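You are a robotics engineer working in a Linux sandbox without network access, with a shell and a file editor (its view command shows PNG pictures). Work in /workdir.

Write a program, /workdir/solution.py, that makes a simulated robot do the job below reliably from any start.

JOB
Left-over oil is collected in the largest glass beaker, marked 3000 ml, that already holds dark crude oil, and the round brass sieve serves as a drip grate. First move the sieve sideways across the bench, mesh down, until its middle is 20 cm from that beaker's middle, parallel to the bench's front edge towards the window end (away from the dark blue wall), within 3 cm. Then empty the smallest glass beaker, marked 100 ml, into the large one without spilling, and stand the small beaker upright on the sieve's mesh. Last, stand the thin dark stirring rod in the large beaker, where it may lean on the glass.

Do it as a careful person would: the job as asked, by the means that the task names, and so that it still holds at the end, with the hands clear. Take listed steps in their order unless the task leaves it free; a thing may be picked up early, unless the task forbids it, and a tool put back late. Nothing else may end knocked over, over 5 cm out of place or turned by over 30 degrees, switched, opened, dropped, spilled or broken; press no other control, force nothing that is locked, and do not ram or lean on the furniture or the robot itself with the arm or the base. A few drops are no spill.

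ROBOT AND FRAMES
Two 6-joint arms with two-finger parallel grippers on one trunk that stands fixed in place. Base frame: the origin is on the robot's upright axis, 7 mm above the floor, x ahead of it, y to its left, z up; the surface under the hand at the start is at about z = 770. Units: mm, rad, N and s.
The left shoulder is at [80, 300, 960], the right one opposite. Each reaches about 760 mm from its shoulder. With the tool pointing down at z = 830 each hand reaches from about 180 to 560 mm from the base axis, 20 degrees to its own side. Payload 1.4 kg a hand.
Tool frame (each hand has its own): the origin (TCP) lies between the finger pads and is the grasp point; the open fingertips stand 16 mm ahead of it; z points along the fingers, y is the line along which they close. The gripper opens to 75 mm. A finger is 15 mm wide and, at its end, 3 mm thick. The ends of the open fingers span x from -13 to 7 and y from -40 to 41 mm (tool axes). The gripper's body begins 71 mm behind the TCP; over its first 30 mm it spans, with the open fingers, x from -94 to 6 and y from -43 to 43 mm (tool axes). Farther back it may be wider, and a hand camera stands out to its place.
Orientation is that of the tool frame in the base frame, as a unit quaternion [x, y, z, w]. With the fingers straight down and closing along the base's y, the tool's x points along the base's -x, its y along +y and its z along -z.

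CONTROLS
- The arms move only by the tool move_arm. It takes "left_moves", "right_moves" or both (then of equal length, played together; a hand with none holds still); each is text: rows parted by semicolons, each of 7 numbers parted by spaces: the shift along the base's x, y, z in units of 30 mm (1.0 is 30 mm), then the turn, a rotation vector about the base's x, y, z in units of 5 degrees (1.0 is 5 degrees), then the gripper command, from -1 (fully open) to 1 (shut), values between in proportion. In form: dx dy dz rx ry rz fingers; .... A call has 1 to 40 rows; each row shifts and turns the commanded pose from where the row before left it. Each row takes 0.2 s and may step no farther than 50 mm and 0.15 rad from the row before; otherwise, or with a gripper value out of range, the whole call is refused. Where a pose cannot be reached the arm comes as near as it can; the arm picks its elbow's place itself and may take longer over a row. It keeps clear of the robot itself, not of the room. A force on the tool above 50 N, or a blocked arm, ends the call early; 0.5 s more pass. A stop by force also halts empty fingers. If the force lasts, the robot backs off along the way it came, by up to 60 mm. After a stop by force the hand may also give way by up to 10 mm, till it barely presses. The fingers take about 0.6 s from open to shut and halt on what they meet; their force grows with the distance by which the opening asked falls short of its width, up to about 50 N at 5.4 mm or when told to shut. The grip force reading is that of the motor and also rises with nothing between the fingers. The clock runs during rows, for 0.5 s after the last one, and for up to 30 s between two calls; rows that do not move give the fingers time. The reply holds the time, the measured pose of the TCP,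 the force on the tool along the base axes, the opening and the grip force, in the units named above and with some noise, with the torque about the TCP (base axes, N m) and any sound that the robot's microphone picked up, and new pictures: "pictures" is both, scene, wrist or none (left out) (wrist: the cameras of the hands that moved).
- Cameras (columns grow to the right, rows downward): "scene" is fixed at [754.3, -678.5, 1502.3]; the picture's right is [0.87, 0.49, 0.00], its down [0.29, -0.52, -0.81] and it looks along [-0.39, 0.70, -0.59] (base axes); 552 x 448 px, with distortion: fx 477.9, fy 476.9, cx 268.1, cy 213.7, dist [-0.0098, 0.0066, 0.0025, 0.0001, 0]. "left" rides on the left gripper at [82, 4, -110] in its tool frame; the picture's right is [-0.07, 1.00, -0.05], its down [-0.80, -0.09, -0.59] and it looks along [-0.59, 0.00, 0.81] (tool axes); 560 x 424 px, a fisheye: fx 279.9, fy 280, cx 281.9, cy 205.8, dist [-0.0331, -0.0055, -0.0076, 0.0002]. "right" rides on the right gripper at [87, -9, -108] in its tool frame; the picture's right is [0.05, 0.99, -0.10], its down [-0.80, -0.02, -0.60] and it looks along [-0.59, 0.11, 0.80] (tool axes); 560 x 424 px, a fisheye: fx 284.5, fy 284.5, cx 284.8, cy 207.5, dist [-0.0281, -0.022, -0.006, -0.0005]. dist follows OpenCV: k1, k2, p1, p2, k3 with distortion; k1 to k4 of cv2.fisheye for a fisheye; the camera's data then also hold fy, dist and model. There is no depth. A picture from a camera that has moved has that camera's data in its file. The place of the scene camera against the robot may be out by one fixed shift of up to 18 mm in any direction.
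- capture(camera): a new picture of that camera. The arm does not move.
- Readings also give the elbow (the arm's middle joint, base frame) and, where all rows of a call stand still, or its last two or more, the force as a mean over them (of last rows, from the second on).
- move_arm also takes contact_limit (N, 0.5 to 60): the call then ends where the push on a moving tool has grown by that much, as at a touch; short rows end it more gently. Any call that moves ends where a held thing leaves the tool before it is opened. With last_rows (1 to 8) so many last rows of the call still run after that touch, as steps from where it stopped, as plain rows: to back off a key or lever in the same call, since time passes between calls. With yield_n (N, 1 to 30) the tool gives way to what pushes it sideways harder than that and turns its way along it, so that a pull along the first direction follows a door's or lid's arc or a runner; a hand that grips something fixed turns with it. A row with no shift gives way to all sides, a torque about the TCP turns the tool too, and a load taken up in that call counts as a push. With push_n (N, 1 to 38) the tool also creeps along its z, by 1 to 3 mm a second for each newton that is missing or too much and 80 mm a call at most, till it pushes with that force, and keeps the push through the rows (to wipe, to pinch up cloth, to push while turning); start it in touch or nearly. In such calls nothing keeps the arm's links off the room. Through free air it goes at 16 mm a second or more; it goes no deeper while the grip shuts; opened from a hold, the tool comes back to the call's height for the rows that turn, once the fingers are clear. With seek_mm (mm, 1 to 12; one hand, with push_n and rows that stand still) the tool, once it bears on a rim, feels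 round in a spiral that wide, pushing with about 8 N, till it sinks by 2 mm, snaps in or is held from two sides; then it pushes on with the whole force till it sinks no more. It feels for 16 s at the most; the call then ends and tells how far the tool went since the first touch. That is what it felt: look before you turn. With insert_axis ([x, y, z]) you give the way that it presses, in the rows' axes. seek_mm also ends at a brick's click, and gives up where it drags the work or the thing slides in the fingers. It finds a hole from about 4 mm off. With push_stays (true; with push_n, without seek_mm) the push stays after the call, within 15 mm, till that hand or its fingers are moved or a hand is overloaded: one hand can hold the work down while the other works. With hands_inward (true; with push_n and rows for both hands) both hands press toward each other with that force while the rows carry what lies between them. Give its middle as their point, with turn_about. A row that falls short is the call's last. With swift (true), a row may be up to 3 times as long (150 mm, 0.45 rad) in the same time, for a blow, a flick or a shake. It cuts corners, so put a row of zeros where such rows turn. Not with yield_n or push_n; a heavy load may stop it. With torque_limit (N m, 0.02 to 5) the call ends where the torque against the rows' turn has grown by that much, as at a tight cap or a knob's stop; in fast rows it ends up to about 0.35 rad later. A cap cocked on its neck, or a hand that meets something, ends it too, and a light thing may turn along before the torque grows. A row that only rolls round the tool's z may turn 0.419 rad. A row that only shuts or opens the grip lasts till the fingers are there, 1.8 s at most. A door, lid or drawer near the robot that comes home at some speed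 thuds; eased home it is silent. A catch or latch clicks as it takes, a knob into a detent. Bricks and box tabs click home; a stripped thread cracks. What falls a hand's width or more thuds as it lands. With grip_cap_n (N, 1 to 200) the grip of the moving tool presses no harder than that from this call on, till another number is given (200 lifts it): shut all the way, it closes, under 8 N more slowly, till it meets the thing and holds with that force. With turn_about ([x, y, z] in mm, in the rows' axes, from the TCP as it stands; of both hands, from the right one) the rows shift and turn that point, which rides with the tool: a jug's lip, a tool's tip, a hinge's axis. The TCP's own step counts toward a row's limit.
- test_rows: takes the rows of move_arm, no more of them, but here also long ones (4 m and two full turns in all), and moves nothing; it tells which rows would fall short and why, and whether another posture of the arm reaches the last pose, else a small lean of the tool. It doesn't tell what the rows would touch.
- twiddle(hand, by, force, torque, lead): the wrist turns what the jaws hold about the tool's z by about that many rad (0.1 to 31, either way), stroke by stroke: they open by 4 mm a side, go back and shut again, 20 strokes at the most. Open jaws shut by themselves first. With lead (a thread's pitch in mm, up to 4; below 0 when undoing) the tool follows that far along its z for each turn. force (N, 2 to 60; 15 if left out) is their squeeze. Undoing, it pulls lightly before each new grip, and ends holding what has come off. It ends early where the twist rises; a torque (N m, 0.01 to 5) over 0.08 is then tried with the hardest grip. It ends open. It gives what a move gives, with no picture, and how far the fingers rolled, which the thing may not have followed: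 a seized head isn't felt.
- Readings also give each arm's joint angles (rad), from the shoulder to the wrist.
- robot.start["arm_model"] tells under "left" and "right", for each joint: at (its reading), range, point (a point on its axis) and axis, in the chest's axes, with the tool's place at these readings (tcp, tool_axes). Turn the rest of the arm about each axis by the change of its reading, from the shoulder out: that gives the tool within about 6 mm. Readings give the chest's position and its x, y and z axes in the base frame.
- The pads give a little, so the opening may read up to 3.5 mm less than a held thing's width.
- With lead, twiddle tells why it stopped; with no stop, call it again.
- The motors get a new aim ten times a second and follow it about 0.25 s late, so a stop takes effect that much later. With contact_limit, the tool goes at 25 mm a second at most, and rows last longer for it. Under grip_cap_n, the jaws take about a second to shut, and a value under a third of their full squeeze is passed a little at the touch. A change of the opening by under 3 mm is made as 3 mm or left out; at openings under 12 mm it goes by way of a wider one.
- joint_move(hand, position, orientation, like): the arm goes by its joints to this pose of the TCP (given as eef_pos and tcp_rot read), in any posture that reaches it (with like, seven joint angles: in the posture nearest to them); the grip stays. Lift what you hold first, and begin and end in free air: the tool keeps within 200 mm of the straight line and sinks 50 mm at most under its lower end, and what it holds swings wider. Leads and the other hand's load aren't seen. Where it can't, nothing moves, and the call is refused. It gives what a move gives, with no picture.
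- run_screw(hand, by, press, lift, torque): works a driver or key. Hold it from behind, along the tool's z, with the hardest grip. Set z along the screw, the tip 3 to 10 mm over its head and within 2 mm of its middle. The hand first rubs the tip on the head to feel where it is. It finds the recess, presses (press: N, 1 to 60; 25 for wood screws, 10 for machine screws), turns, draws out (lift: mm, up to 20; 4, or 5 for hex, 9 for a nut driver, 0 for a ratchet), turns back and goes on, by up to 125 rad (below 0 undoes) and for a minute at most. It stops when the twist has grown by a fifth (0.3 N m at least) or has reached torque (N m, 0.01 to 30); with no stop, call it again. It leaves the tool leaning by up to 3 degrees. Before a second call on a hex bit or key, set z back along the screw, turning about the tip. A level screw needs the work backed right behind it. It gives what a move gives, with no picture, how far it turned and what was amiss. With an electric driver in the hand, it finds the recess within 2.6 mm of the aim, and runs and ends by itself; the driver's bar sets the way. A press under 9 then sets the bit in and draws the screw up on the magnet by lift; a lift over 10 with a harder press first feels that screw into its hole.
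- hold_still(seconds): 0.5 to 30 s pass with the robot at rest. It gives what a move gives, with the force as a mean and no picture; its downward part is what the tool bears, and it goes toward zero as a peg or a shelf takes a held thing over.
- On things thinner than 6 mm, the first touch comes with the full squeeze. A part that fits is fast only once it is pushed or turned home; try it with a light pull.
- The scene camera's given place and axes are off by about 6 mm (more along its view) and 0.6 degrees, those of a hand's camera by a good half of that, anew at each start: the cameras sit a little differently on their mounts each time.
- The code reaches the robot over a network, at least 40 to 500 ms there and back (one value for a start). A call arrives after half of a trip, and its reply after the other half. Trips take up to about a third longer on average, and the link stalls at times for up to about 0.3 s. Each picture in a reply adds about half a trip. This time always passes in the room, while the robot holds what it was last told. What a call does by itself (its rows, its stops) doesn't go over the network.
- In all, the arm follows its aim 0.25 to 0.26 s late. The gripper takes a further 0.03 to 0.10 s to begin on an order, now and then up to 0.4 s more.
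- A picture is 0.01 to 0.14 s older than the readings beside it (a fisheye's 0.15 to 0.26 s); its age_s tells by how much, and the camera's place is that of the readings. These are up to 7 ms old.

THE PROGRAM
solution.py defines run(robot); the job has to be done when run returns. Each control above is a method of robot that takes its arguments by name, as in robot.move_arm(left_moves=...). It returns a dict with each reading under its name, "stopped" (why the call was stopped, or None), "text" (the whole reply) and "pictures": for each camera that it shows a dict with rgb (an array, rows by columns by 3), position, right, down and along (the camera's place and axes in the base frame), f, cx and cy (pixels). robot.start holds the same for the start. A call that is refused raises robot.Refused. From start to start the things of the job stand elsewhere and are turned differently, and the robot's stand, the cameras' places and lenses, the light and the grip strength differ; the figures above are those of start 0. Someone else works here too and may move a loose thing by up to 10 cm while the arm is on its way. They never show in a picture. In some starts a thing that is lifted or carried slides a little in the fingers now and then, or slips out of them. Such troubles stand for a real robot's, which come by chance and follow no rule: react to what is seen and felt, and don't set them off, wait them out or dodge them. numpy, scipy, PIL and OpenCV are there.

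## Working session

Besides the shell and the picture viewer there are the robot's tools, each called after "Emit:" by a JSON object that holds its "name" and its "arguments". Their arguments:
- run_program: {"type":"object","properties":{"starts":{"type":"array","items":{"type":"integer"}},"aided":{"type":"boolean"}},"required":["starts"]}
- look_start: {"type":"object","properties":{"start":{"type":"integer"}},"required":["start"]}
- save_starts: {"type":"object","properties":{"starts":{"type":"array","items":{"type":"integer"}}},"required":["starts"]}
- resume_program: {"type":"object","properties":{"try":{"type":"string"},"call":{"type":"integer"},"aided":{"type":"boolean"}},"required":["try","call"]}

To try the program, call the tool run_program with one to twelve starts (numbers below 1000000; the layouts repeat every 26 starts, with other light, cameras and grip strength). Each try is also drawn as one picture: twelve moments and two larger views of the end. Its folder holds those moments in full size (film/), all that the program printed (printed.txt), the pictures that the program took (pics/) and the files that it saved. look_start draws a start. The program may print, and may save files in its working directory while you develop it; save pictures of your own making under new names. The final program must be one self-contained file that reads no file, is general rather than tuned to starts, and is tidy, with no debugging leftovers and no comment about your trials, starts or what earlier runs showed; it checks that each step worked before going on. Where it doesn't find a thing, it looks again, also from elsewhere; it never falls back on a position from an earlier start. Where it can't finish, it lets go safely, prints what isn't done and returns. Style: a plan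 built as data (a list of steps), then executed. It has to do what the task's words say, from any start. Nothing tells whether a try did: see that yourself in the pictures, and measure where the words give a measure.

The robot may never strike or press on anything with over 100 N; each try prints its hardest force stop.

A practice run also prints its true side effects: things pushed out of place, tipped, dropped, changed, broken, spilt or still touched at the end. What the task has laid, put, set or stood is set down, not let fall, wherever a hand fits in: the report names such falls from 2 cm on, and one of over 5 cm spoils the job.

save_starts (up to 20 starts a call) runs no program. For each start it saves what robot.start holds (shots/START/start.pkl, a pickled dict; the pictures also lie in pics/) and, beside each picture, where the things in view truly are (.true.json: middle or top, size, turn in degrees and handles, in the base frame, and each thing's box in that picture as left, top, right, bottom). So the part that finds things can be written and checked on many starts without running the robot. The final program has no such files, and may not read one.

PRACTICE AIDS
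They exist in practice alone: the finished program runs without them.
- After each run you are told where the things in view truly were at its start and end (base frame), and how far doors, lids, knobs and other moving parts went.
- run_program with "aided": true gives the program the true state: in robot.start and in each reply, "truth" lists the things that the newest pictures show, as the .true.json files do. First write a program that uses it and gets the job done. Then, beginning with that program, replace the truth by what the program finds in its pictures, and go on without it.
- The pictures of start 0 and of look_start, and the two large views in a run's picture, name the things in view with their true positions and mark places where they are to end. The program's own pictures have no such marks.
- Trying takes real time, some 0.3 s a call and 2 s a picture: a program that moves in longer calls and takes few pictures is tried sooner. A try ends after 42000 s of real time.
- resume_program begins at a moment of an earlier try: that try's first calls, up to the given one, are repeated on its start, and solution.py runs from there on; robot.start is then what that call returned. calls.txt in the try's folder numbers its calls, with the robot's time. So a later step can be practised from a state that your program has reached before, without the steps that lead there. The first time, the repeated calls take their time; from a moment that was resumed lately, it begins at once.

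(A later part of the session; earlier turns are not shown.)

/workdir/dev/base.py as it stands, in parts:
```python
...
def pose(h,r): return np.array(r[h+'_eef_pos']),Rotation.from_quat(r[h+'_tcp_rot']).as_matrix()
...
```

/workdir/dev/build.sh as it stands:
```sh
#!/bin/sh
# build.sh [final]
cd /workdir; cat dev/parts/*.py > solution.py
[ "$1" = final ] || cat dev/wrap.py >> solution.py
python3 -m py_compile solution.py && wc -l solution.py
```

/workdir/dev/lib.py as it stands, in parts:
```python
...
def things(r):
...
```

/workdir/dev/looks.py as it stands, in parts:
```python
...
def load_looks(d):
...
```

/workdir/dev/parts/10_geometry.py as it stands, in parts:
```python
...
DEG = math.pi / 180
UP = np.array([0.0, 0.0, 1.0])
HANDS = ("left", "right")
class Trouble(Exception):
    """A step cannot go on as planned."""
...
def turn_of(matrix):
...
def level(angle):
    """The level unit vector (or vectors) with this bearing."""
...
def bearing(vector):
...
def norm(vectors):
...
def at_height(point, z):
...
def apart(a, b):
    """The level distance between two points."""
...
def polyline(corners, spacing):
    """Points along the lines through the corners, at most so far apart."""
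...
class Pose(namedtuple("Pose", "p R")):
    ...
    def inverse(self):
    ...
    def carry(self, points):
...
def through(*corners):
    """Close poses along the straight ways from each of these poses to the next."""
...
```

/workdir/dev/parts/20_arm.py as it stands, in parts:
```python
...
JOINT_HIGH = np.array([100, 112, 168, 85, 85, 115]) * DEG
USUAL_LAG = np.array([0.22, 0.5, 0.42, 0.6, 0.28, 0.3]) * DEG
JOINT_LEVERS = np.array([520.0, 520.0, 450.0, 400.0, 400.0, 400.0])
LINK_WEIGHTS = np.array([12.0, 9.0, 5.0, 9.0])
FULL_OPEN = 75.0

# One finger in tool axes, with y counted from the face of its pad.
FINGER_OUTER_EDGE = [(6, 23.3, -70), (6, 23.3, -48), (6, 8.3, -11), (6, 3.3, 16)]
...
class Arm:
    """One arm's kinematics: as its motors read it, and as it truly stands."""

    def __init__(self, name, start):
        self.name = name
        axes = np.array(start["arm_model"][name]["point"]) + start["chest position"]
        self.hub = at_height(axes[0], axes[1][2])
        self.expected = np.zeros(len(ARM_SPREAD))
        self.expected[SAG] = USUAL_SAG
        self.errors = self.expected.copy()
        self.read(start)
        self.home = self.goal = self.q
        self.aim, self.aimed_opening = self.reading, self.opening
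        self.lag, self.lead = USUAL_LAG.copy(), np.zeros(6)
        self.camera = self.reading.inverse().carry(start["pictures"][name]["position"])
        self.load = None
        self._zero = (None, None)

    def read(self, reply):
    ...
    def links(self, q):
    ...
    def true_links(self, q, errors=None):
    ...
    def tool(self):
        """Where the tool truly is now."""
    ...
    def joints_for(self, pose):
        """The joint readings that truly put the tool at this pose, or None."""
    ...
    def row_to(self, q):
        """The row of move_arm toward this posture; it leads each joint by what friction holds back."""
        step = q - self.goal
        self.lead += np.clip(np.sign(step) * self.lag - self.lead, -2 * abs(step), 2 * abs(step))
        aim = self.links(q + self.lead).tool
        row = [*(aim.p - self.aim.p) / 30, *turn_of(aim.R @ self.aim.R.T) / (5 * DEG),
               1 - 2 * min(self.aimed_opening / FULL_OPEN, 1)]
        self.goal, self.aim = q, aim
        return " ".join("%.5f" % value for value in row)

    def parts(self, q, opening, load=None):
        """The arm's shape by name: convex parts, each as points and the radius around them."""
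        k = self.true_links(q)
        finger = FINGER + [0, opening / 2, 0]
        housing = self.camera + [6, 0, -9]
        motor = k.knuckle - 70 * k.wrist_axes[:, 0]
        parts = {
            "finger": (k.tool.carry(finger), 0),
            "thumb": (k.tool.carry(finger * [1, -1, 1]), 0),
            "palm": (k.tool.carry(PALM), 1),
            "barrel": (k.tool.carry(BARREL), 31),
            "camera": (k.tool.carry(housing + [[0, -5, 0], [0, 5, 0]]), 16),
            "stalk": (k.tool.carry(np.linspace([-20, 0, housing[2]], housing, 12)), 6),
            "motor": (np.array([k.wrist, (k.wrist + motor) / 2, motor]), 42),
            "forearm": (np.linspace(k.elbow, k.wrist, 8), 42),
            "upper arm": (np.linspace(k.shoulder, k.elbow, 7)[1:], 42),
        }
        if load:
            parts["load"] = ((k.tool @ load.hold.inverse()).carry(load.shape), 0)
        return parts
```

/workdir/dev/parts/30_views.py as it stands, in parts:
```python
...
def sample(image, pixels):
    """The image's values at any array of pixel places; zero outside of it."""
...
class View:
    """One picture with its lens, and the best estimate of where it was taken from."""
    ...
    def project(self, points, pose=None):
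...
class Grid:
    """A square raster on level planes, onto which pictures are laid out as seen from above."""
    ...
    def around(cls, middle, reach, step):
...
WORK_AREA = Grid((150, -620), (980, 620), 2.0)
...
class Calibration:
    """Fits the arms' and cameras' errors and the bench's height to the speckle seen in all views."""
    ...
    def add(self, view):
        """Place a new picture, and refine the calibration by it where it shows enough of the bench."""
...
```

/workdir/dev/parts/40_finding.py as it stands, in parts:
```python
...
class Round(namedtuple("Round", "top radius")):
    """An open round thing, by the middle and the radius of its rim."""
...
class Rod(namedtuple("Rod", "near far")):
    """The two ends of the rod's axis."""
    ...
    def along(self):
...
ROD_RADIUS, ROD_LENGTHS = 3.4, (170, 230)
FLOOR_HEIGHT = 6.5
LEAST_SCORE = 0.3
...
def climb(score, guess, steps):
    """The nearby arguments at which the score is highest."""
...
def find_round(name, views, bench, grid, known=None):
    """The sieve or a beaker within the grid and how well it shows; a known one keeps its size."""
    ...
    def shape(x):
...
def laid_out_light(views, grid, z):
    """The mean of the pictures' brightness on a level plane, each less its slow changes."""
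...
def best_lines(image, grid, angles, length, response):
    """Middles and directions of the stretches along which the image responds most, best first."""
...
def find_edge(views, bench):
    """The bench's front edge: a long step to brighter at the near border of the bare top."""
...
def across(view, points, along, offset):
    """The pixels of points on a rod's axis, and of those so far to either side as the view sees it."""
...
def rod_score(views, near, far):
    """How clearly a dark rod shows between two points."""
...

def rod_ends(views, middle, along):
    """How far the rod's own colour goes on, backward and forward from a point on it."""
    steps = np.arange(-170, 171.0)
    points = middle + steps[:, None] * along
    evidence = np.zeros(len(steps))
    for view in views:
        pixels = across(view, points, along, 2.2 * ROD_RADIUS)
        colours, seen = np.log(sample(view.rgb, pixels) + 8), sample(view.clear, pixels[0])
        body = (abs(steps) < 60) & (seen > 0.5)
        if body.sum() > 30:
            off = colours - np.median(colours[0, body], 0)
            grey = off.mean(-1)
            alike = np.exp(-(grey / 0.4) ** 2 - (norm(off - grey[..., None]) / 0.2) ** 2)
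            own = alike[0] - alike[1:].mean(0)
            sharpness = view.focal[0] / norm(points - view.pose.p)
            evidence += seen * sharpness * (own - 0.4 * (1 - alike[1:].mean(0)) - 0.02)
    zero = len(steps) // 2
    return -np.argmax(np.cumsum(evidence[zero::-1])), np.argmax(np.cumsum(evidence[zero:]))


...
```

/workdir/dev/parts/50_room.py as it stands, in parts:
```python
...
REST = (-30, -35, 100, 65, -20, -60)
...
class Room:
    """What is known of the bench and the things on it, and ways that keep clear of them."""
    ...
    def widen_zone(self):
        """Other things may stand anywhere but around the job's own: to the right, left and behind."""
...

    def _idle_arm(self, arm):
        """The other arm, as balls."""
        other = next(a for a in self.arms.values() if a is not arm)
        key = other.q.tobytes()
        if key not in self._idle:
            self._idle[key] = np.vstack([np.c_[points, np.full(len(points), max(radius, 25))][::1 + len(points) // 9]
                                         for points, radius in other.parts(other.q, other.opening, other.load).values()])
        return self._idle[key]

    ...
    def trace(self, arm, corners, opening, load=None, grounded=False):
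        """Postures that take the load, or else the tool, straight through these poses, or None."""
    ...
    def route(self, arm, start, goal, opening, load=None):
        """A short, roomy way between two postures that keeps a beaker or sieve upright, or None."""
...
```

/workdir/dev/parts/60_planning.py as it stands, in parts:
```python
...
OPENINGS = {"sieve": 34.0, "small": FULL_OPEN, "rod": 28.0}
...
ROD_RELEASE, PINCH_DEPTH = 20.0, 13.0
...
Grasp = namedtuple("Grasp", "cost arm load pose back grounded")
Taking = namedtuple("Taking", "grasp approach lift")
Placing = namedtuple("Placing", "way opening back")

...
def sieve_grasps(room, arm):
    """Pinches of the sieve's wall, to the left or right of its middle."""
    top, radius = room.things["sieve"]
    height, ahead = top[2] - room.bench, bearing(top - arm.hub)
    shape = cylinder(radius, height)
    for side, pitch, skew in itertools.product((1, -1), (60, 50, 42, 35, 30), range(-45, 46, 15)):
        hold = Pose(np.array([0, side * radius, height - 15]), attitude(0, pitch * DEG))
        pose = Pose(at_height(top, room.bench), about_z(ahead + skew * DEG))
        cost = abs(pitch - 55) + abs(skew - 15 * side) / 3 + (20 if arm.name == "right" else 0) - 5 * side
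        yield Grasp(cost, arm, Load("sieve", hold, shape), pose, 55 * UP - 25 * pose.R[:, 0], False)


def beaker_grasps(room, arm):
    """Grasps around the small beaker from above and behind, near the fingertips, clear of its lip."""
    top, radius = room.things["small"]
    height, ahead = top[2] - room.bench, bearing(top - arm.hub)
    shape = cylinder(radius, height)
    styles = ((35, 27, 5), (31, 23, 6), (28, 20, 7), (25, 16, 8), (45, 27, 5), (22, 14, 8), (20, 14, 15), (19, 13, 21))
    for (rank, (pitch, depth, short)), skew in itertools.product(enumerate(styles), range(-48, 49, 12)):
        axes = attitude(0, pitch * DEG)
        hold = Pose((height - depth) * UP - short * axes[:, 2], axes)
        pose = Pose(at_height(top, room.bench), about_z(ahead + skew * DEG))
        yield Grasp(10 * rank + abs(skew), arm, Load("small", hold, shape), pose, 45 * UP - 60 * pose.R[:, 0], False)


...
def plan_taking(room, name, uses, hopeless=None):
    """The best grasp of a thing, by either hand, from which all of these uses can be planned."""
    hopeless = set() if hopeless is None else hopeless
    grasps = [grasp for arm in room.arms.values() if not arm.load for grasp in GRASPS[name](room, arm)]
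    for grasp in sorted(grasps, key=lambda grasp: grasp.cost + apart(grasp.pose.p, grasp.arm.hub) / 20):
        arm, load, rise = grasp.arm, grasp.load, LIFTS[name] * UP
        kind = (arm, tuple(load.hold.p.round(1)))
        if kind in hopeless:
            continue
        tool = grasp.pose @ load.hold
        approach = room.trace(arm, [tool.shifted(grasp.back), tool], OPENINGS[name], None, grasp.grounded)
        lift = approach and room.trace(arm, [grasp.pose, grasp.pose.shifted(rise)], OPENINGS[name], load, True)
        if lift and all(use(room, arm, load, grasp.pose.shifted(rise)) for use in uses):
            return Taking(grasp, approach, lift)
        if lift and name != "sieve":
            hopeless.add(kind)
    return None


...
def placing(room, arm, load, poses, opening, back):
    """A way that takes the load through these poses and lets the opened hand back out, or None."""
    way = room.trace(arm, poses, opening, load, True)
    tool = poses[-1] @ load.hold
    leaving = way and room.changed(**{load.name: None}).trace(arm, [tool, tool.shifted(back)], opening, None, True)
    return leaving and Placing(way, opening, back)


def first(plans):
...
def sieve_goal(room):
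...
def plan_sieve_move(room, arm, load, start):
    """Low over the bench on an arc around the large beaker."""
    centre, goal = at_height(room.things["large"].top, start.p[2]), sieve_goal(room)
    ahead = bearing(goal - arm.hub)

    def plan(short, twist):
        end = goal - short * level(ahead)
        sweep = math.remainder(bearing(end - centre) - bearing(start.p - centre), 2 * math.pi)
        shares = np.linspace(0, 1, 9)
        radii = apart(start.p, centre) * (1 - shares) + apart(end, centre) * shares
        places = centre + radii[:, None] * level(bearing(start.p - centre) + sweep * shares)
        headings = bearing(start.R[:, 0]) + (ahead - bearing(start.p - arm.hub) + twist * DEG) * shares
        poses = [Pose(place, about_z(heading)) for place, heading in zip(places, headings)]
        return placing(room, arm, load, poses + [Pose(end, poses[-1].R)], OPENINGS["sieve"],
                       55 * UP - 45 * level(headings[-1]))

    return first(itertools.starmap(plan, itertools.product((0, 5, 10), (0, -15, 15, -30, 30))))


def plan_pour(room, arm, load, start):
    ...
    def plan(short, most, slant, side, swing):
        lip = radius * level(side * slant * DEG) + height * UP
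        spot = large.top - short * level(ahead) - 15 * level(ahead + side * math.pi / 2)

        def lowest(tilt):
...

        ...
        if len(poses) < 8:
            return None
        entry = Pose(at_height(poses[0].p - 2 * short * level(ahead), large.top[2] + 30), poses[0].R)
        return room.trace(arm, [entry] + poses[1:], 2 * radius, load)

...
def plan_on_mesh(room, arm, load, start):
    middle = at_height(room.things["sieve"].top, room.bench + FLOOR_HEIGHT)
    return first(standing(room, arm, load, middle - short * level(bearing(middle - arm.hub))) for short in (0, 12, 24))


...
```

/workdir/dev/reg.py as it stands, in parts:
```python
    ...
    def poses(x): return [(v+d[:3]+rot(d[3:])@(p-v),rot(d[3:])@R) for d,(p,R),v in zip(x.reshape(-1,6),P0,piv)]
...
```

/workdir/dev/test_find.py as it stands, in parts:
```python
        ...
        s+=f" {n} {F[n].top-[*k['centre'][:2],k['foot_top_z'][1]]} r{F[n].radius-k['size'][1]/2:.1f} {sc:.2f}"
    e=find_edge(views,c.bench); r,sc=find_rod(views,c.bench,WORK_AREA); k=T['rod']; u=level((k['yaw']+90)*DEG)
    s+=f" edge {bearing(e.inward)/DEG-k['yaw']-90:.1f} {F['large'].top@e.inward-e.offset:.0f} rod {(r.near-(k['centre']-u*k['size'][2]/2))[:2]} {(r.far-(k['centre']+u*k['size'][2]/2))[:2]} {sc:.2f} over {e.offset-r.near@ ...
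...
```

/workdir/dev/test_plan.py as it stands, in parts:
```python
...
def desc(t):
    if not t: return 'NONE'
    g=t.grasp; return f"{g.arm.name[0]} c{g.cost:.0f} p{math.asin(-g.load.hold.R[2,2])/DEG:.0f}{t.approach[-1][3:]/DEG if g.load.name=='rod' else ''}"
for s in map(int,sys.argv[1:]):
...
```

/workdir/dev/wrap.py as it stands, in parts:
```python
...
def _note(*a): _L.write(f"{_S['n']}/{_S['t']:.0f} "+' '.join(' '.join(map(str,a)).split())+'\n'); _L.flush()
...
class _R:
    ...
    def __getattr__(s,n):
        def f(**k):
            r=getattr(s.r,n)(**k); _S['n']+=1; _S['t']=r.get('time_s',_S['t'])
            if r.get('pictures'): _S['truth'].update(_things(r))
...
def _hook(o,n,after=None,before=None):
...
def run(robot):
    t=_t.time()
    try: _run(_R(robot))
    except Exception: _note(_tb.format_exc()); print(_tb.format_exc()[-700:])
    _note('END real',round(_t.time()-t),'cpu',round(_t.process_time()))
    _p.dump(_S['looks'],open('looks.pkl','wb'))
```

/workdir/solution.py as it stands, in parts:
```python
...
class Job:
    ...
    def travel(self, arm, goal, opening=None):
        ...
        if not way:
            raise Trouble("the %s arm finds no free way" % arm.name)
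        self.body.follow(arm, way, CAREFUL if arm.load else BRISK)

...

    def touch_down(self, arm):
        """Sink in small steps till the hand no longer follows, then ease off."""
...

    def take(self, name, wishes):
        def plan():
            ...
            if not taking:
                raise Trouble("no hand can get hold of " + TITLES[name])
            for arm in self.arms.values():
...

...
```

View /workdir/view/m.png

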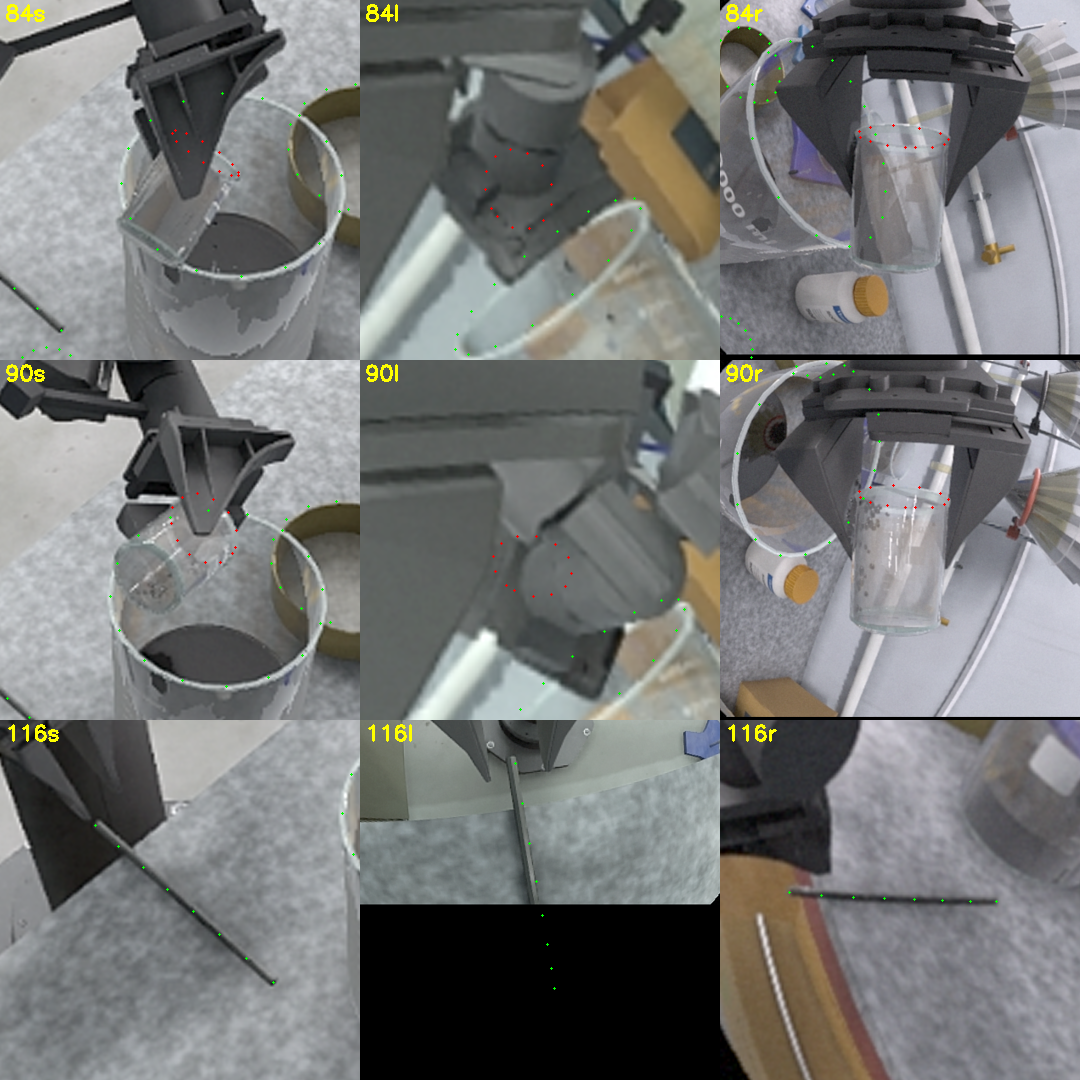

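```bash
cd /workdir && export OMP_NUM_THREADS=1 OPENBLAS_NUM_THREADS=1 && python3 - <<'E'
p='dev/parts/40_finding.py'; s=open(p).read()
a=s.index('def rod_ends(')
s=s[:a]+'''def rod_evidence(views, points):
    """For each point on a line through the rod's middle, how much speaks for the rod being there."""
    evidence = np.zeros(len(points))
    for view in views:
        pixels = across(view, points, points[-1] - points[0], 2.2 * ROD_RADIUS)
        colours, seen = np.log(sample(view.rgb, pixels) + 8), sample(view.clear, pixels[0])
        body = (norm(points - points.mean(0)) < 60) & (seen > 0.5)
        if body.sum() > 15:
            off = colours - np.median(colours[0, body], 0)
            grey = off.mean(-1)
            alike = np.exp(-(grey / 0.4) ** 2 - (norm(off - grey[..., None]) / 0.2) ** 2)
            ridge = np.clip(np.prod(colours[1:] - colours[0], 0).mean(-1) / 0.12 - 0.1, 0, 1)
            own = np.maximum(alike[0] - alike[1:].mean(0), ridge)
            sharpness = view.focal[0] / norm(points - view.pose.p)
            evidence += seen * sharpness * (own - 0.4 * (1 - alike[1:].mean(0)) - 0.02)
    return evidence


def find_rod(views, bench, edge, grid, known=None):
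    """The rod as it lies on the bench, and how well it shows; a known one keeps its length."""
    z = bench + ROD_RADIUS

    def darker_than_sides(image):
        return np.clip(np.minimum(np.roll(image, 4, 1), np.roll(image, -4, 1)) - image, -0.5, 0.5)

    def refined(middle, along):
        ends, aside = at_height(middle, z) + np.outer([-70, 70], along), np.cross(UP, along)
        shifts = climb(lambda x: rod_score(views, *(ends + np.outer(x, aside))), np.zeros(2), [1.5, 1.5])
        return Rod(*(ends + np.outer(shifts, aside)))

    lines = best_lines(laid_out_light(views, grid, z), grid, np.arange(-90, 90, 1.5) * DEG,
                       ROD_LENGTHS[0], darker_than_sides)[:4]
    if known:
        lines.append((known.middle, level(bearing(known.along))))
    core = max((refined(*line) for line in lines), key=lambda rod: rod_score(views, *rod))
    points = core.middle + np.outer(np.arange(-170, 171), core.along)
    evidence = rod_evidence(views, points)
    if known:
        evidence[points @ edge.inward < edge.offset + 4] *= 0.2
    total = np.cumsum(evidence)
    lengths = [round(known.length)] if known else range(*ROD_LENGTHS)
    length = max(lengths, key=lambda n: (total[n:] - total[:-n]).max())
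    begin = np.argmax(total[length:] - total[:-length])
    ends = sorted(points[[begin, begin + length]], key=lambda end: norm(end[:2]))
    return Rod(*ends), rod_score(views, *core)


'''
open(p,'w').write(s)
p='dev/test_find.py'; s=open(p).read(); s=s.replace("find_rod(views,c.bench,WORK_AREA)","find_rod(views,c.bench,e,WORK_AREA)"); open(p,'w').write(s)
E
cd dev; ls -d /workdir/runs/007_start* | xargs -P2 -n3 python3 test_find.py | sed 's/sieve.*edge/edge/'
cat > t1.py <<'E'
from looks import *
for L in load_looks('009_start13'):
    R=L['room']; r,s=find_rod(L['views'],R.bench,R.edge,Grid.around(R.things['rod'].middle,240,2.),load_looks.k if hasattr(load_looks,'k') else R.things['rod']); load_looks.k=r
    print(L['n'],r.middle-L['truth']['rod']['centre'],round(s,2),round(r.length),end='; ')
print(L['truth']['rod'],L['truth']['small'])
E
python3 t1.py
```

```text
_start12 z1.4 edge -0.5 255 rod [-0.2 -1.1] [ 1.8 -1.9] 0.53 over 28 t7
_start17 z0.9 edge -0.0 257 rod [-0.5 -0.8] [ 2.5 -1.4] 0.49 over 35 t7
_start18 z2.1 edge -0.5 258 rod [-0.6 -1. ] [ 1.5 -1.5] 0.63 over 33 t7
7_start2 z1.7 edge 0.0 263 rod [-4.5 -0.1] [ 1.4 -1.1] 0.61 over 38 t7
_start24 z1.2 edge 0.0 262 rod [-0.5 -2.8] [ 1.7 -1. ] 0.60 over 20 t7
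_start25 z0.7 edge 0.0 259 rod [-0.5 -0.2] [ 1.5 -0.5] 0.53 over 24 t7
_start26 z0.6 edge -0.5 254 rod [-1. -0.5] [ 1. -0.6] 0.51 over 27 t7
_start27 z1.7 edge 0.5 264 rod [-1.2 -1.7] [1.6 0.1] 0.65 over 36 t7
_start33 z1.7 edge -1.5 267 rod [-2.3 -0.3] [ 1.8 -0.8] 0.54 over 18 t7
_start36 z2.6 edge 0.5 252 rod [-2.2 -1.9] [1.2 1.9] 0.68 over 34 t7
7_start4 z0.5 edge 0.5 267 rod [-1.4 -1.7] [ 1.6 -0.7] 0.62 over 34 t7
7_start5 z1.9 edge 0.0 262 rod [-1.6 -1.3] [0.2 1.2] 0.56 over 34 t8
27 [ 1.  -2.   1.3] 0.7 200; 32 [ 2.  -1.4  1.3] 0.69 200; 37 [ 1.5 -1.4  1.3] 0.72 200; 64 [-117.5 -138.3    1.3] 0.31 200; 72 [14.1 13.4  1.3] 0.25 200; 78 [-5.9 11.6  1.3] 0.25 200; 84 [-118.1 -136.7    1.3] 0.22 200; 90 [-118.2 -136.7    1.3] 0.22 200; 94 [-118.1 -136.7    1.3] 0.22 200; 116 [ 1.5 -3.6  1.3] 0.53 200; {'name': 'tarry glass rod', 'centre': [423.0, -166.0, 810.0], 'size': [7.0, 7.0, 200.0], 'yaw': -90.0, 'tilt': 90, 'foot_top_z': [806.0, 813.0]} {'name': 'glass beaker', 'centre': [597.0, 112.0, 846.0], 'size': [52.0, 52.0, 72.0], 'yaw': 132.0, 'tilt': 0, 'foot_top_z': [810.0, 882.0]}
```

```bash
cd /workdir/dev && cat > t1.py <<'E'
from looks import *
for L in load_looks('009_start13'):
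    R=L['room']; k=R.things['rod']
    print(L['n'],k.middle,[round(rod_score([v],*k),2) for v in L['views']],round(rod_score(L['views'],*k),2),[round(float(sample(v.clear,v.project(np.linspace(*k,30))).mean()),1) for v in L['views']])
E
python3 t1.py | sed 's/np.float..//g'; cd ..; python3 dev/looks.py 009_start13 64:rod:200
```

```text
27 [ 424.  -166.7  811.3] [(0.42), (0.37), (0.56)] 0.56 [1.0, 0.6, 1.0]
32 [ 411.  -166.3  811.2] [(0.37), (0.0), (0.58)] 0.5 [1.0, 0.2, 1.0]
37 [ 422.5 -167.   811. ] [(0.41), (0.23), (0.62)] 0.57 [1.0, 0.3, 1.0]
64 [ 422.5 -167.   811. ] [(0.33), (-0.35), (0.58)] 0.07 [0.2, 1.0, 0.5]
72 [ 422.5 -167.   811. ] [(0.0), (-0.46), (0.46)] -0.21 [0.0, 1.0, 0.3]
78 [ 422.5 -167.   811. ] [(0.41), (-0.43), (0.0)] -0.01 [1.0, 1.0, 0.0]
84 [ 422.5 -167.   811. ] [(0.41), (-0.4), (0.0)] 0.01 [1.0, 1.0, 0.0]
90 [ 422.5 -167.   811. ] [(0.41), (-0.4), (0.0)] 0.01 [1.0, 1.0, 0.0]
94 [ 422.5 -167.   811. ] [(0.41), (-0.4), (0.0)] 0.01 [1.0, 1.0, 0.0]
116 [ 422.5 -167.   811. ] [(0.29), (-0.57), (0.62)] 0.25 [1.0, 0.5, 1.0]
[27, 32, 37, 64, 72, 78, 84, 90, 94, 116]
```

View /workdir/view/m.png

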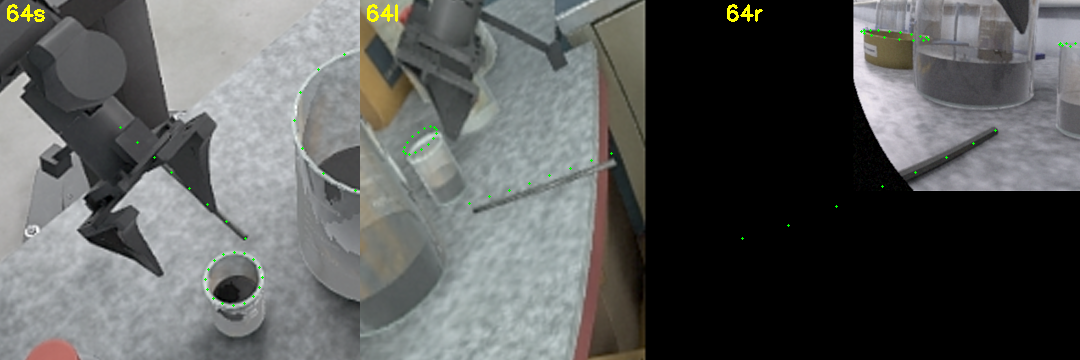

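```bash
cd /workdir && cat > dev/parts/70_body.py <<'E'
# ---------------------------------------------------------------------------- moving

BRISK, CAREFUL, SLOW = 26.0, 14.0, 7.0  # mm a row
TURN_LEVER = 230.0  # mm that a turn of 1 rad counts for
MOST_ROWS = 40
GRIP_FORCE = 40.0


def paced(arm, way, pace, least_rows=0):
    """One posture a row along the way, in runs that fit a call and begin and end gently."""
    way = polyline(way, 0.05)
    tools = [arm.links(q).tool for q in way]
    strides = [max(norm(b.p - a.p), TURN_LEVER * norm(turn_of(b.R @ a.R.T))) for a, b in zip(tools, tools[1:])]
    strides = np.maximum(strides, TURN_LEVER * abs(np.diff(way, axis=0)).max(1))
    effort = np.r_[0, np.cumsum(strides / pace + 1e-9)]
    runs = int(effort[-1] / (MOST_ROWS - 4)) + 1
    count = max(least_rows, math.ceil(effort[-1] / runs) + 3)
    speeds = np.minimum(4, np.minimum(np.arange(count) + 1, count - np.arange(count)))
    shares = (np.arange(runs)[:, None] + np.cumsum(speeds) / speeds.sum()) / runs
    return np.stack([np.interp(shares * effort[-1], effort, joint) for joint in way.T], -1)


class Body:
    """The robot: it moves its arms along ways of postures, and takes pictures."""

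    def __init__(self, robot):
        self.robot = robot
        self.arms = {name: Arm(name, robot.start) for name in HANDS}

    def _read(self, reply):
        for arm in self.arms.values():
            arm.read(reply)

    def wait(self, seconds):
        self._read(self.robot.hold_still(seconds=seconds))

    def pictures(self, *cameras):
        self.wait(0.5)
        return [View(name, self.robot.capture(camera=name)["pictures"][name], self.arms) for name in cameras]

    def play(self, postures):
        """One call, in which each of the given arms goes through its postures."""
        before = {arm: (arm.aim, arm.goal, arm.lead.copy()) for arm in postures}
        moves = {arm.name + "_moves": ";".join(arm.row_to(q) for q in run) for arm, run in postures.items()}
        try:
            reply = self.robot.move_arm(grip_cap_n=GRIP_FORCE, **moves)
        except self.robot.Refused as refusal:
            for arm in postures:
                arm.aim, arm.goal, arm.lead = before[arm]
            raise Trouble("a move was refused: %s" % refusal) from None
        self._read(reply)
        for arm in postures:
            if reply["stopped"] or arm.name + " hand out of reach" in reply["text"]:
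                arm.aim = arm.reading
                arm.relax()
        if reply["stopped"]:
            raise Trouble("a move was stopped: %s" % reply["stopped"])
        for arm in self.arms.values():
            if arm.load and not arm.grips(arm.load):
                raise Trouble("the %s hand has lost its hold" % arm.name)

    def follow(self, arm, way, pace):
        for run in paced(arm, [arm.goal, *way], pace):
            self.play({arm: run})
            if arm.load:
                arm.droop += np.clip(0.6 * (arm.goal - arm.q), -DEG, DEG)

    def together(self, goals):
        """Move the arms at once, each straight to its posture."""
        ways = {arm: [arm.goal, goal] for arm, goal in goals.items()}
        rows = max(paced(arm, way, BRISK).shape[1] for arm, way in ways.items())
        for runs in zip(*(paced(arm, way, BRISK, rows) for arm, way in ways.items())):
            self.play(dict(zip(ways, runs)))

    def settle(self, arm, within=2.0):
        """Lead the command by what the soft joints still lack."""
        for _ in range(3):
            if norm(arm.links(arm.goal).tool.p - arm.reading.p) < within:
                return
            arm.lead += np.clip(0.7 * (arm.goal - arm.q), -DEG, DEG)
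            self.play({arm: [arm.goal]})

    def touch_down(self, arm):
        """Sink in small steps till the hand no longer follows, then stop pressing."""
        heights = [arm.reading.p[2]]
        while len(heights) < 3 or heights[-3] - heights[-1] > 2.2:
            lower = arm.joints_for(arm.true_links(arm.goal).tool.shifted(-3 * UP))
            if lower is None or len(heights) > 12:
                raise Trouble("the %s hand feels nothing under it" % arm.name)
            self.play({arm: [lower]})
            heights.append(arm.reading.p[2])
        arm.relax()
        self.play({arm: [arm.goal]})

    def set_fingers(self, arm, opening):
        arm.aimed_opening = opening
        self.play({arm: [arm.goal] * 3})


E
python3 - <<'E'
p='/workdir/dev/parts/20_arm.py'; s=open(p).read()
s=s.replace('JOINT_LEVERS = np.array([520.0, 520.0, 450.0, 400.0, 400.0, 400.0])\n','').replace('USUAL_LAG =','FRICTION_LAG =')
s=s.replace("self.lag, self.lead = USUAL_LAG.copy(), np.zeros(6)","self.lead, self.droop = np.zeros(6), np.zeros(6)").replace("* self.lag -","* FRICTION_LAG -").replace("self.links(q + self.lead).tool","self.links(q + self.lead + self.droop).tool")
s=s.replace('''toward this posture; it leads each joint by what friction holds back."""''','''toward this posture; it leads by what friction and the load hold back."""''')
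s=s.replace('''    def parts(self,''','''    def relax(self):
        """Make the posture that the arm has reached its goal, so that it presses on nothing."""
        self.goal, self.lead, self.droop = self.q, np.zeros(6), np.zeros(6)

    def grips(self, load):
        narrowest, widest = GRIP_WIDTHS[load.name]
        return narrowest < self.opening < widest

    def parts(self,''')
s=s.replace('FULL_OPEN = 75.0\n','FULL_OPEN = 75.0\nGRIP_WIDTHS = {"sieve": (0.8, 14), "small": (38, 64), "rod": (1.5, 12)}\n')
open(p,'w').write(s)
p='/workdir/dev/parts/60_planning.py'; s=open(p).read()
s=s.replace('Taking = namedtuple("Taking", "grasp approach lift")\nPlacing = namedtuple("Placing", "way opening back")','Taking = namedtuple("Taking", "arm way grasp lift")\nPlacing = namedtuple("Placing", "arm way opening back")\nPouring = namedtuple("Pouring", "arm way")')
s=s.replace("Taking(grasp, approach, lift)","Taking(arm, approach, grasp, lift)").replace("Placing(way, opening, back)","Placing(arm, way, opening, back)")
s=s.replace("        return room.trace(arm, [entry] + poses[1:], 2 * radius, load)","        way = room.trace(arm, [entry] + poses[1:], 2 * radius, load)\n        return way and Pouring(arm, way)")
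open(p,'w').write(s)
p='/workdir/dev/test_plan.py'; s=open(p).read(); s=s.replace('.approach','.way').replace('w[0]','w.way[0]'); open(p,'w').write(s)
E
cat > dev/parts/80_job.py <<'E'
# ---------------------------------------------------------------------------- the job

SURVEY = ((10, 0, 85, 83, 0, 0), (5, -12, 82, 78, -25, 55), (25, 22, 50, 83, 0, 0), (38, -25, 97, 78, 10, -55), REST)
TITLES = {"sieve": "the sieve", "large": "the large beaker", "small": "the small beaker", "rod": "the rod"}
STOPOVERS = {"small": plan_between_hands, "rod": plan_rod_laid_anew}
ATTEMPTS = 4


class Job:
    """What the robot knows and has done, with the steps of the job and their checks."""

    def __init__(self, robot):
        self.body = Body(robot)
        self.arms = self.body.arms
        self.calibration = Calibration(self.arms)
        self.first_views = [View(name, picture, self.arms) for name, picture in robot.start["pictures"].items()]
        self.room = None
        self.unseen = set()  # things that were let go and have not been seen since
        self.poured = False

    # ------------------------------------------------------------------------ looking

    def find(self, name, views, edge, known=None, reach=160):
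        bench = self.calibration.bench
        if name == "rod":
            grid = Grid.around(known.middle, known.length / 2 + reach, 2.0) if known else WORK_AREA
            return find_rod(views, bench, edge, grid, known)
        step = 2.0 if name == "small" else 3.0
        grid = Grid.around(known.top, known.radius + reach, step) if known else Grid((200, -560), (920, 560), step)
        return find_round(name, views, bench, grid, known)

    def look(self, wanted):
        """Update the things' places from new pictures; tells whether any of them has moved."""
        views = self.body.pictures("scene", *HANDS)
        for view in views:
            self.calibration.add(view)
        moved = False
        for name, old in self.room.things.items():
            if self.holder(name) or name == "rod" and abs(old.along[2]) > 0.3:
                continue
            new, score = self.find(name, views, self.room.edge, old)
            shifted = norm(new.middle - old.middle) > 8
            if score >= LEAST_SCORE:
                self.unseen.discard(name)
                if shifted or name == wanted:
                    self.room.things[name], moved = new, moved or shifted
        self.room.widen_zone()
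        return moved

    # ------------------------------------------------------------------------ handling

    def holder(self, name):
        return first(arm for arm in self.arms.values() if arm.load and arm.load.name == name)

    def travel(self, arm, goal):
        if norm(goal - arm.goal) > 0.002:
            way = self.room.route(arm, arm.goal, goal, max(arm.opening, arm.aimed_opening), arm.load)
            if not way:
                raise Trouble("the %s arm finds no free way" % arm.name)
            self.body.follow(arm, way, CAREFUL if arm.load else BRISK)

    def park(self, but=None):
        for arm in self.arms.values():
            if arm is not but and not arm.load:
                arm.aimed_opening = 0
                self.travel(arm, arm.posture(REST))

    def line_up(self, make_plan, wanted):
        """Go to where a planned way begins and look; plan anew for as long as things have moved."""
        moved = True
        for _ in range(6):
            plan = make_plan()
            if not plan:
                return None
            self.park(but=plan.arm)
            if not plan.arm.load:
                plan.arm.aimed_opening = OPENINGS[wanted]
            self.travel(plan.arm, plan.way[0])
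            if not moved:
                return plan
            moved = self.look(wanted)
        raise Trouble("the things don't stay in their places")

    def take(self, name, *wishes):
        """Grasp and lift a thing so that the first possible of these lists of uses can follow."""
        plan = self.line_up(lambda: first(plan_taking(self.room, name, uses) for uses in wishes), name)
        if not plan:
            raise Trouble("no hand can get hold of " + TITLES[name])
        arm, way, grasp, lift = plan
        self.body.follow(arm, way[:-1] if grasp.grounded else way, SLOW)
        self.body.settle(arm)
        if grasp.grounded:
            self.body.touch_down(arm)
        self.unseen.add(name)
        self.body.set_fingers(arm, 0)
        if not arm.grips(grasp.load):
            raise Trouble("the fingers have missed " + TITLES[name])
        arm.load = grasp.load
        self.body.follow(arm, lift[1:], SLOW)
        return arm

    def put(self, plan):
        """Follow a planned way, set the load down by touch, let go, and see where it stands."""
        arm, name = plan.arm, plan.arm.load.name
        self.body.follow(arm, plan.way[:-1], SLOW)
        self.body.settle(arm, 4.0)
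        self.body.touch_down(arm)
        self.room.receive(arm)
        self.body.set_fingers(arm, plan.opening)
        self.back_off(arm, plan.back)
        self.park()
        self.look(name)

    def back_off(self, arm, shift):
        way = map(arm.joints_for, through(arm.tool, arm.tool.shifted(shift))[1:])
        self.body.follow(arm, [arm.goal] + [q for q in way if q is not None], SLOW)

    def bring(self, name, use, target, *later):
        """Hold a thing where its use at the target begins, by way of a new grasp if need be."""
        def planned(use):
            return use(self.room, arm, arm.load, arm.true_links(arm.goal).tool @ arm.load.hold.inverse())

        stopover = STOPOVERS.get(name)
        wishes = [[use, *later]] * bool(later) + [[use]] + [[stopover]] * bool(stopover)
        for _ in range(3):
            arm = self.holder(name) or self.take(name, *wishes)
            plan = self.line_up(lambda: planned(use), target)
            if plan:
                return plan
            plan = stopover and self.line_up(lambda: planned(stopover), None)
            if not plan:
                break
            self.put(plan)
        raise Trouble(TITLES[name] + " cannot be brought to where it belongs")

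    def recover(self):
        """After trouble: free the hands that hold nothing, and see where things are now."""
        for arm in self.arms.values():
            if arm.load and not arm.grips(arm.load):
                self.room.receive(arm)
        raise SystemError("recover")

    # ------------------------------------------------------------------------ steps and checks

    def survey(self):
        arms, views = self.arms.values(), self.first_views
        self.body.together({arm: arm.goal + np.array([0, -10, -20, 18, 0, 0]) * DEG for arm in arms})
        for posture in SURVEY:
            self.body.together({arm: arm.posture(posture) for arm in arms})
            views += self.body.pictures(*HANDS)
        views += self.body.pictures("scene")
        self.calibration.survey(views)
        edge = find_edge(views, self.calibration.bench)
        things = {name: self.find(name, views, edge)[0] for name in TITLES}
        self.room = Room(self.arms, self.calibration.bench, edge, things)

    def knows_bench(self):
        return self.room is not None

    def move_sieve(self):
        self.put(self.bring("sieve", plan_sieve_move, "large"))

    def sieve_is_placed(self):
        return "sieve" not in self.unseen and apart(self.room.things["sieve"].top, sieve_goal(self.room)) < 20

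    def pour(self):
        arm, way = self.bring("small", plan_pour, "large", plan_on_mesh)
        self.body.follow(arm, way, SLOW)
        self.body.wait(4)
        tilt = math.acos((arm.tool.R @ arm.load.hold.R.T)[2, 2])
        self.poured = tilt > 98 * DEG and arm.grips(arm.load)
        self.body.follow(arm, way[::-1], CAREFUL)

    def has_poured(self):
        return self.poured

    def stand_beaker(self):
        self.put(self.bring("small", plan_on_mesh, "sieve"))

    def beaker_is_on_mesh(self):
        return "small" not in self.unseen and self.room.within(self.room.things["small"].top, "sieve")

    def stand_rod(self):
        self.put(self.bring("rod", plan_rod_in_beaker, "large"))

    def rod_is_in_beaker(self):
        return self.room.within(self.room.things["rod"].middle, "large")

    def carry_out(self, step):
        """Try a step till its check holds; tells whether it does."""
        for _ in range(ATTEMPTS):
            if step.check(self):
                return True
            try:
                step.do(self)
            except Trouble as trouble:
                print("Trouble while trying to %s: %s." % (step.what, trouble))
                self.recover()
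        return step.check(self)


Step = namedtuple("Step", "what do check")

PLAN = [
    Step("look over the bench", Job.survey, Job.knows_bench),
    Step("move the sieve to 20 cm beside the large beaker", Job.move_sieve, Job.sieve_is_placed),
    Step("empty the small beaker into the large one", Job.pour, Job.has_poured),
    Step("stand the small beaker on the sieve's mesh", Job.stand_beaker, Job.beaker_is_on_mesh),
    Step("stand the rod in the large beaker", Job.stand_rod, Job.rod_is_in_beaker),
]


def run(robot):
    job = Job(robot)
    for number, step in enumerate(PLAN):
        if not job.carry_out(step):
            print("Not done: " + "; ".join(step.what for step in PLAN[number:]) + ".")
            return
    print("The job is done.")
E
python3 - <<'E'
p='/workdir/dev/parts/80_job.py'; s=open(p).read()
s=s.replace('''        raise SystemError("recover")
''','''            if not arm.load and arm.tool.p[2] < self.room.bench + 260:
                near_beaker = apart(arm.tool.p, self.room.things["small"].top) < 45
                self.body.set_fingers(arm, FULL_OPEN if near_beaker else max(arm.opening, ROD_RELEASE))
                self.back_off(arm, 40 * UP - 45 * arm.tool.R[:, 2])
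        self.park()
        self.look(first(self.unseen))
'''); open(p,'w').write(s)
p='/workdir/dev/parts/50_room.py'; s=open(p).read()
s=s.replace('''    def _idle_arm(''','''    def within(self, point, name):
        return apart(point, self.things[name].top) < self.things[name].radius

    def receive(self, arm):
        """Take over the thing that has left this hand, on whatever lies under it."""
        (name, hold, shape), arm.load, arm.droop = arm.load, None, np.zeros(6)
        pose = arm.tool @ hold.inverse()
        if name == "rod":
            rod = Rod(*pose.carry(shape[[0, -1]]))
            if not self.within(rod.near, "large"):
                middle, half = at_height(rod.middle, self.bench + ROD_RADIUS), rod.length / 2
                rod = Rod(*(middle + np.outer([-half, half], level(bearing(rod.along)))))
            self.things[name] = rod
        else:
            ground = self.bench + MESH_HEIGHT * (name == "small" and self.within(pose.p, "sieve"))
            self.things[name] = Round(at_height(pose.p, ground + shape[-1, 2]), shape[0, 0])

    def _idle_arm('''); open(p,'w').write(s)
p='/workdir/dev/parts/40_finding.py'; s=open(p).read(); s=s.replace("FLOOR_HEIGHT = 6.5","MESH_HEIGHT, FLOOR_HEIGHT = 4.5, 5.0"); open(p,'w').write(s)
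p='/workdir/dev/parts/60_planning.py'; s=open(p).read(); s=s.replace('''at_height(room.things["sieve"].top, room.bench + FLOOR_HEIGHT)''','''at_height(room.things["sieve"].top, room.bench + MESH_HEIGHT)'''); open(p,'w').write(s)
p='/workdir/dev/wrap.py'; s=open(p).read()
s=s.replace("r=getattr(s.r,n)(**k); ","t0=_t.time(); r=getattr(s.r,n)(**k); _S[n]=_S.get(n,0)+_t.time()-t0; ").replace("'cpu',round(_t.process_time()))","'cpu',round(_t.process_time()),{k:round(_S.get(k,0)) for k in ('move_arm','capture','hold_still')})")
s=s.replace("    _p.dump(_S['looks']","    for L in _S['looks']: L['views']=[dict(name=v.name,rgb=v.rgb.astype(np.uint8),focal=v.focal,middle=v.middle,dist=v.dist,fisheye=v.fisheye,pose=tuple(v.pose),given=tuple(v.given),play=v.play) for v in L['views']]\n    _p.dump(_S['looks']").replace("print(_tb.format_exc()[-700:])","print(_tb.format_exc()[-300:])")
open(p,'w').write(s)
E
cat > dev/hooks.py <<'E'
_hook(Job,'__init__',before=lambda j,r:_S.__setitem__('job',j))
def _found(r,j,name,views,*a,**k):
    t=_S['truth'].get(name); _S.setdefault('f',[]).append(f"{name} {r[1]:.2f} {(r[0].middle-t['centre'])[:2].round() if t else r[0].middle.round()}".replace('.]',']').replace('. ',' '))
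_hook(Job,'find',_found)
def _looked(r,j,*a):
    s=' '.join(_S.pop('f',[]))
    for arm in j.arms.values():
        t=arm.load and _S['truth'].get(arm.load.name)
        if t:
            P=arm.tool@arm.load.hold.inverse(); s+=f" INHAND {arm.load.name} {(t['centre']-P.carry([0,0,arm.load.shape[-1,2]/2])).round()} tilt {t['tilt']} vs {math.acos(P.R[2,2])/DEG:.0f}"
    _note('LOOK',*a,r,s)
_hook(Job,'look',_looked)
_hook(Room,'__init__',lambda r,m,*a:_note('ROOM',' '.join(_S.pop('f',[])),'edge',round(bearing(m.edge.inward)/DEG,1),'over',round(m.edge.offset-m.things['rod'].near@m.edge.inward),'L',round(m.things['rod'].length)))
_hook(Calibration,'survey',lambda r,c,v:_note('calib',r,round(c.bench,1),_S['truth'].get('sieve',{}).get('foot_top_z')))
_hook(Calibration,'add',lambda r,c,v:v.arm and _note('  play',v.name,v.play[:3],(v.play[3:]/DEG).round(2).tolist(),sum(len(t.first_rays) for t in c.ties if t.first is v)))
_hook(Job,'take',lambda a,j,n,*w:_note('TOOK',n,a.name,'pitch',round(math.asin(-a.load.hold.R[2,2])/DEG),'hold',a.load.hold.p,'w',a.opening))
_hook(Body,'touch_down',lambda r,b,a,*x:_note('touch',(a.tool@a.load.hold.inverse() if a.load else a.tool).p-_S['job'].room.bench*UP))
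_hook(Job,'recover',before=lambda j:_note('RECOVER'))
def _pics(r,b,*c):
    j=_S['job']
    if j.room is None: return
    _S['looks'].append(dict(n=_S['n'],truth=dict(_S['truth']),bench=j.room.bench,edge=tuple(j.room.edge),things={k:tuple(v) for k,v in j.room.things.items()},
        arms={h:dict(q=a.q,opening=a.opening,lead=a.lead.copy(),errors=a.errors.copy(),home=a.home,camera=a.camera,hub=a.hub,load=a.load and (a.load.name,tuple(a.load.hold),a.load.shape)) for h,a in b.arms.items()},views=list(r)))
_hook(Body,'pictures',_pics)
E
dev/build.sh
```

```text
1563 solution.py
```

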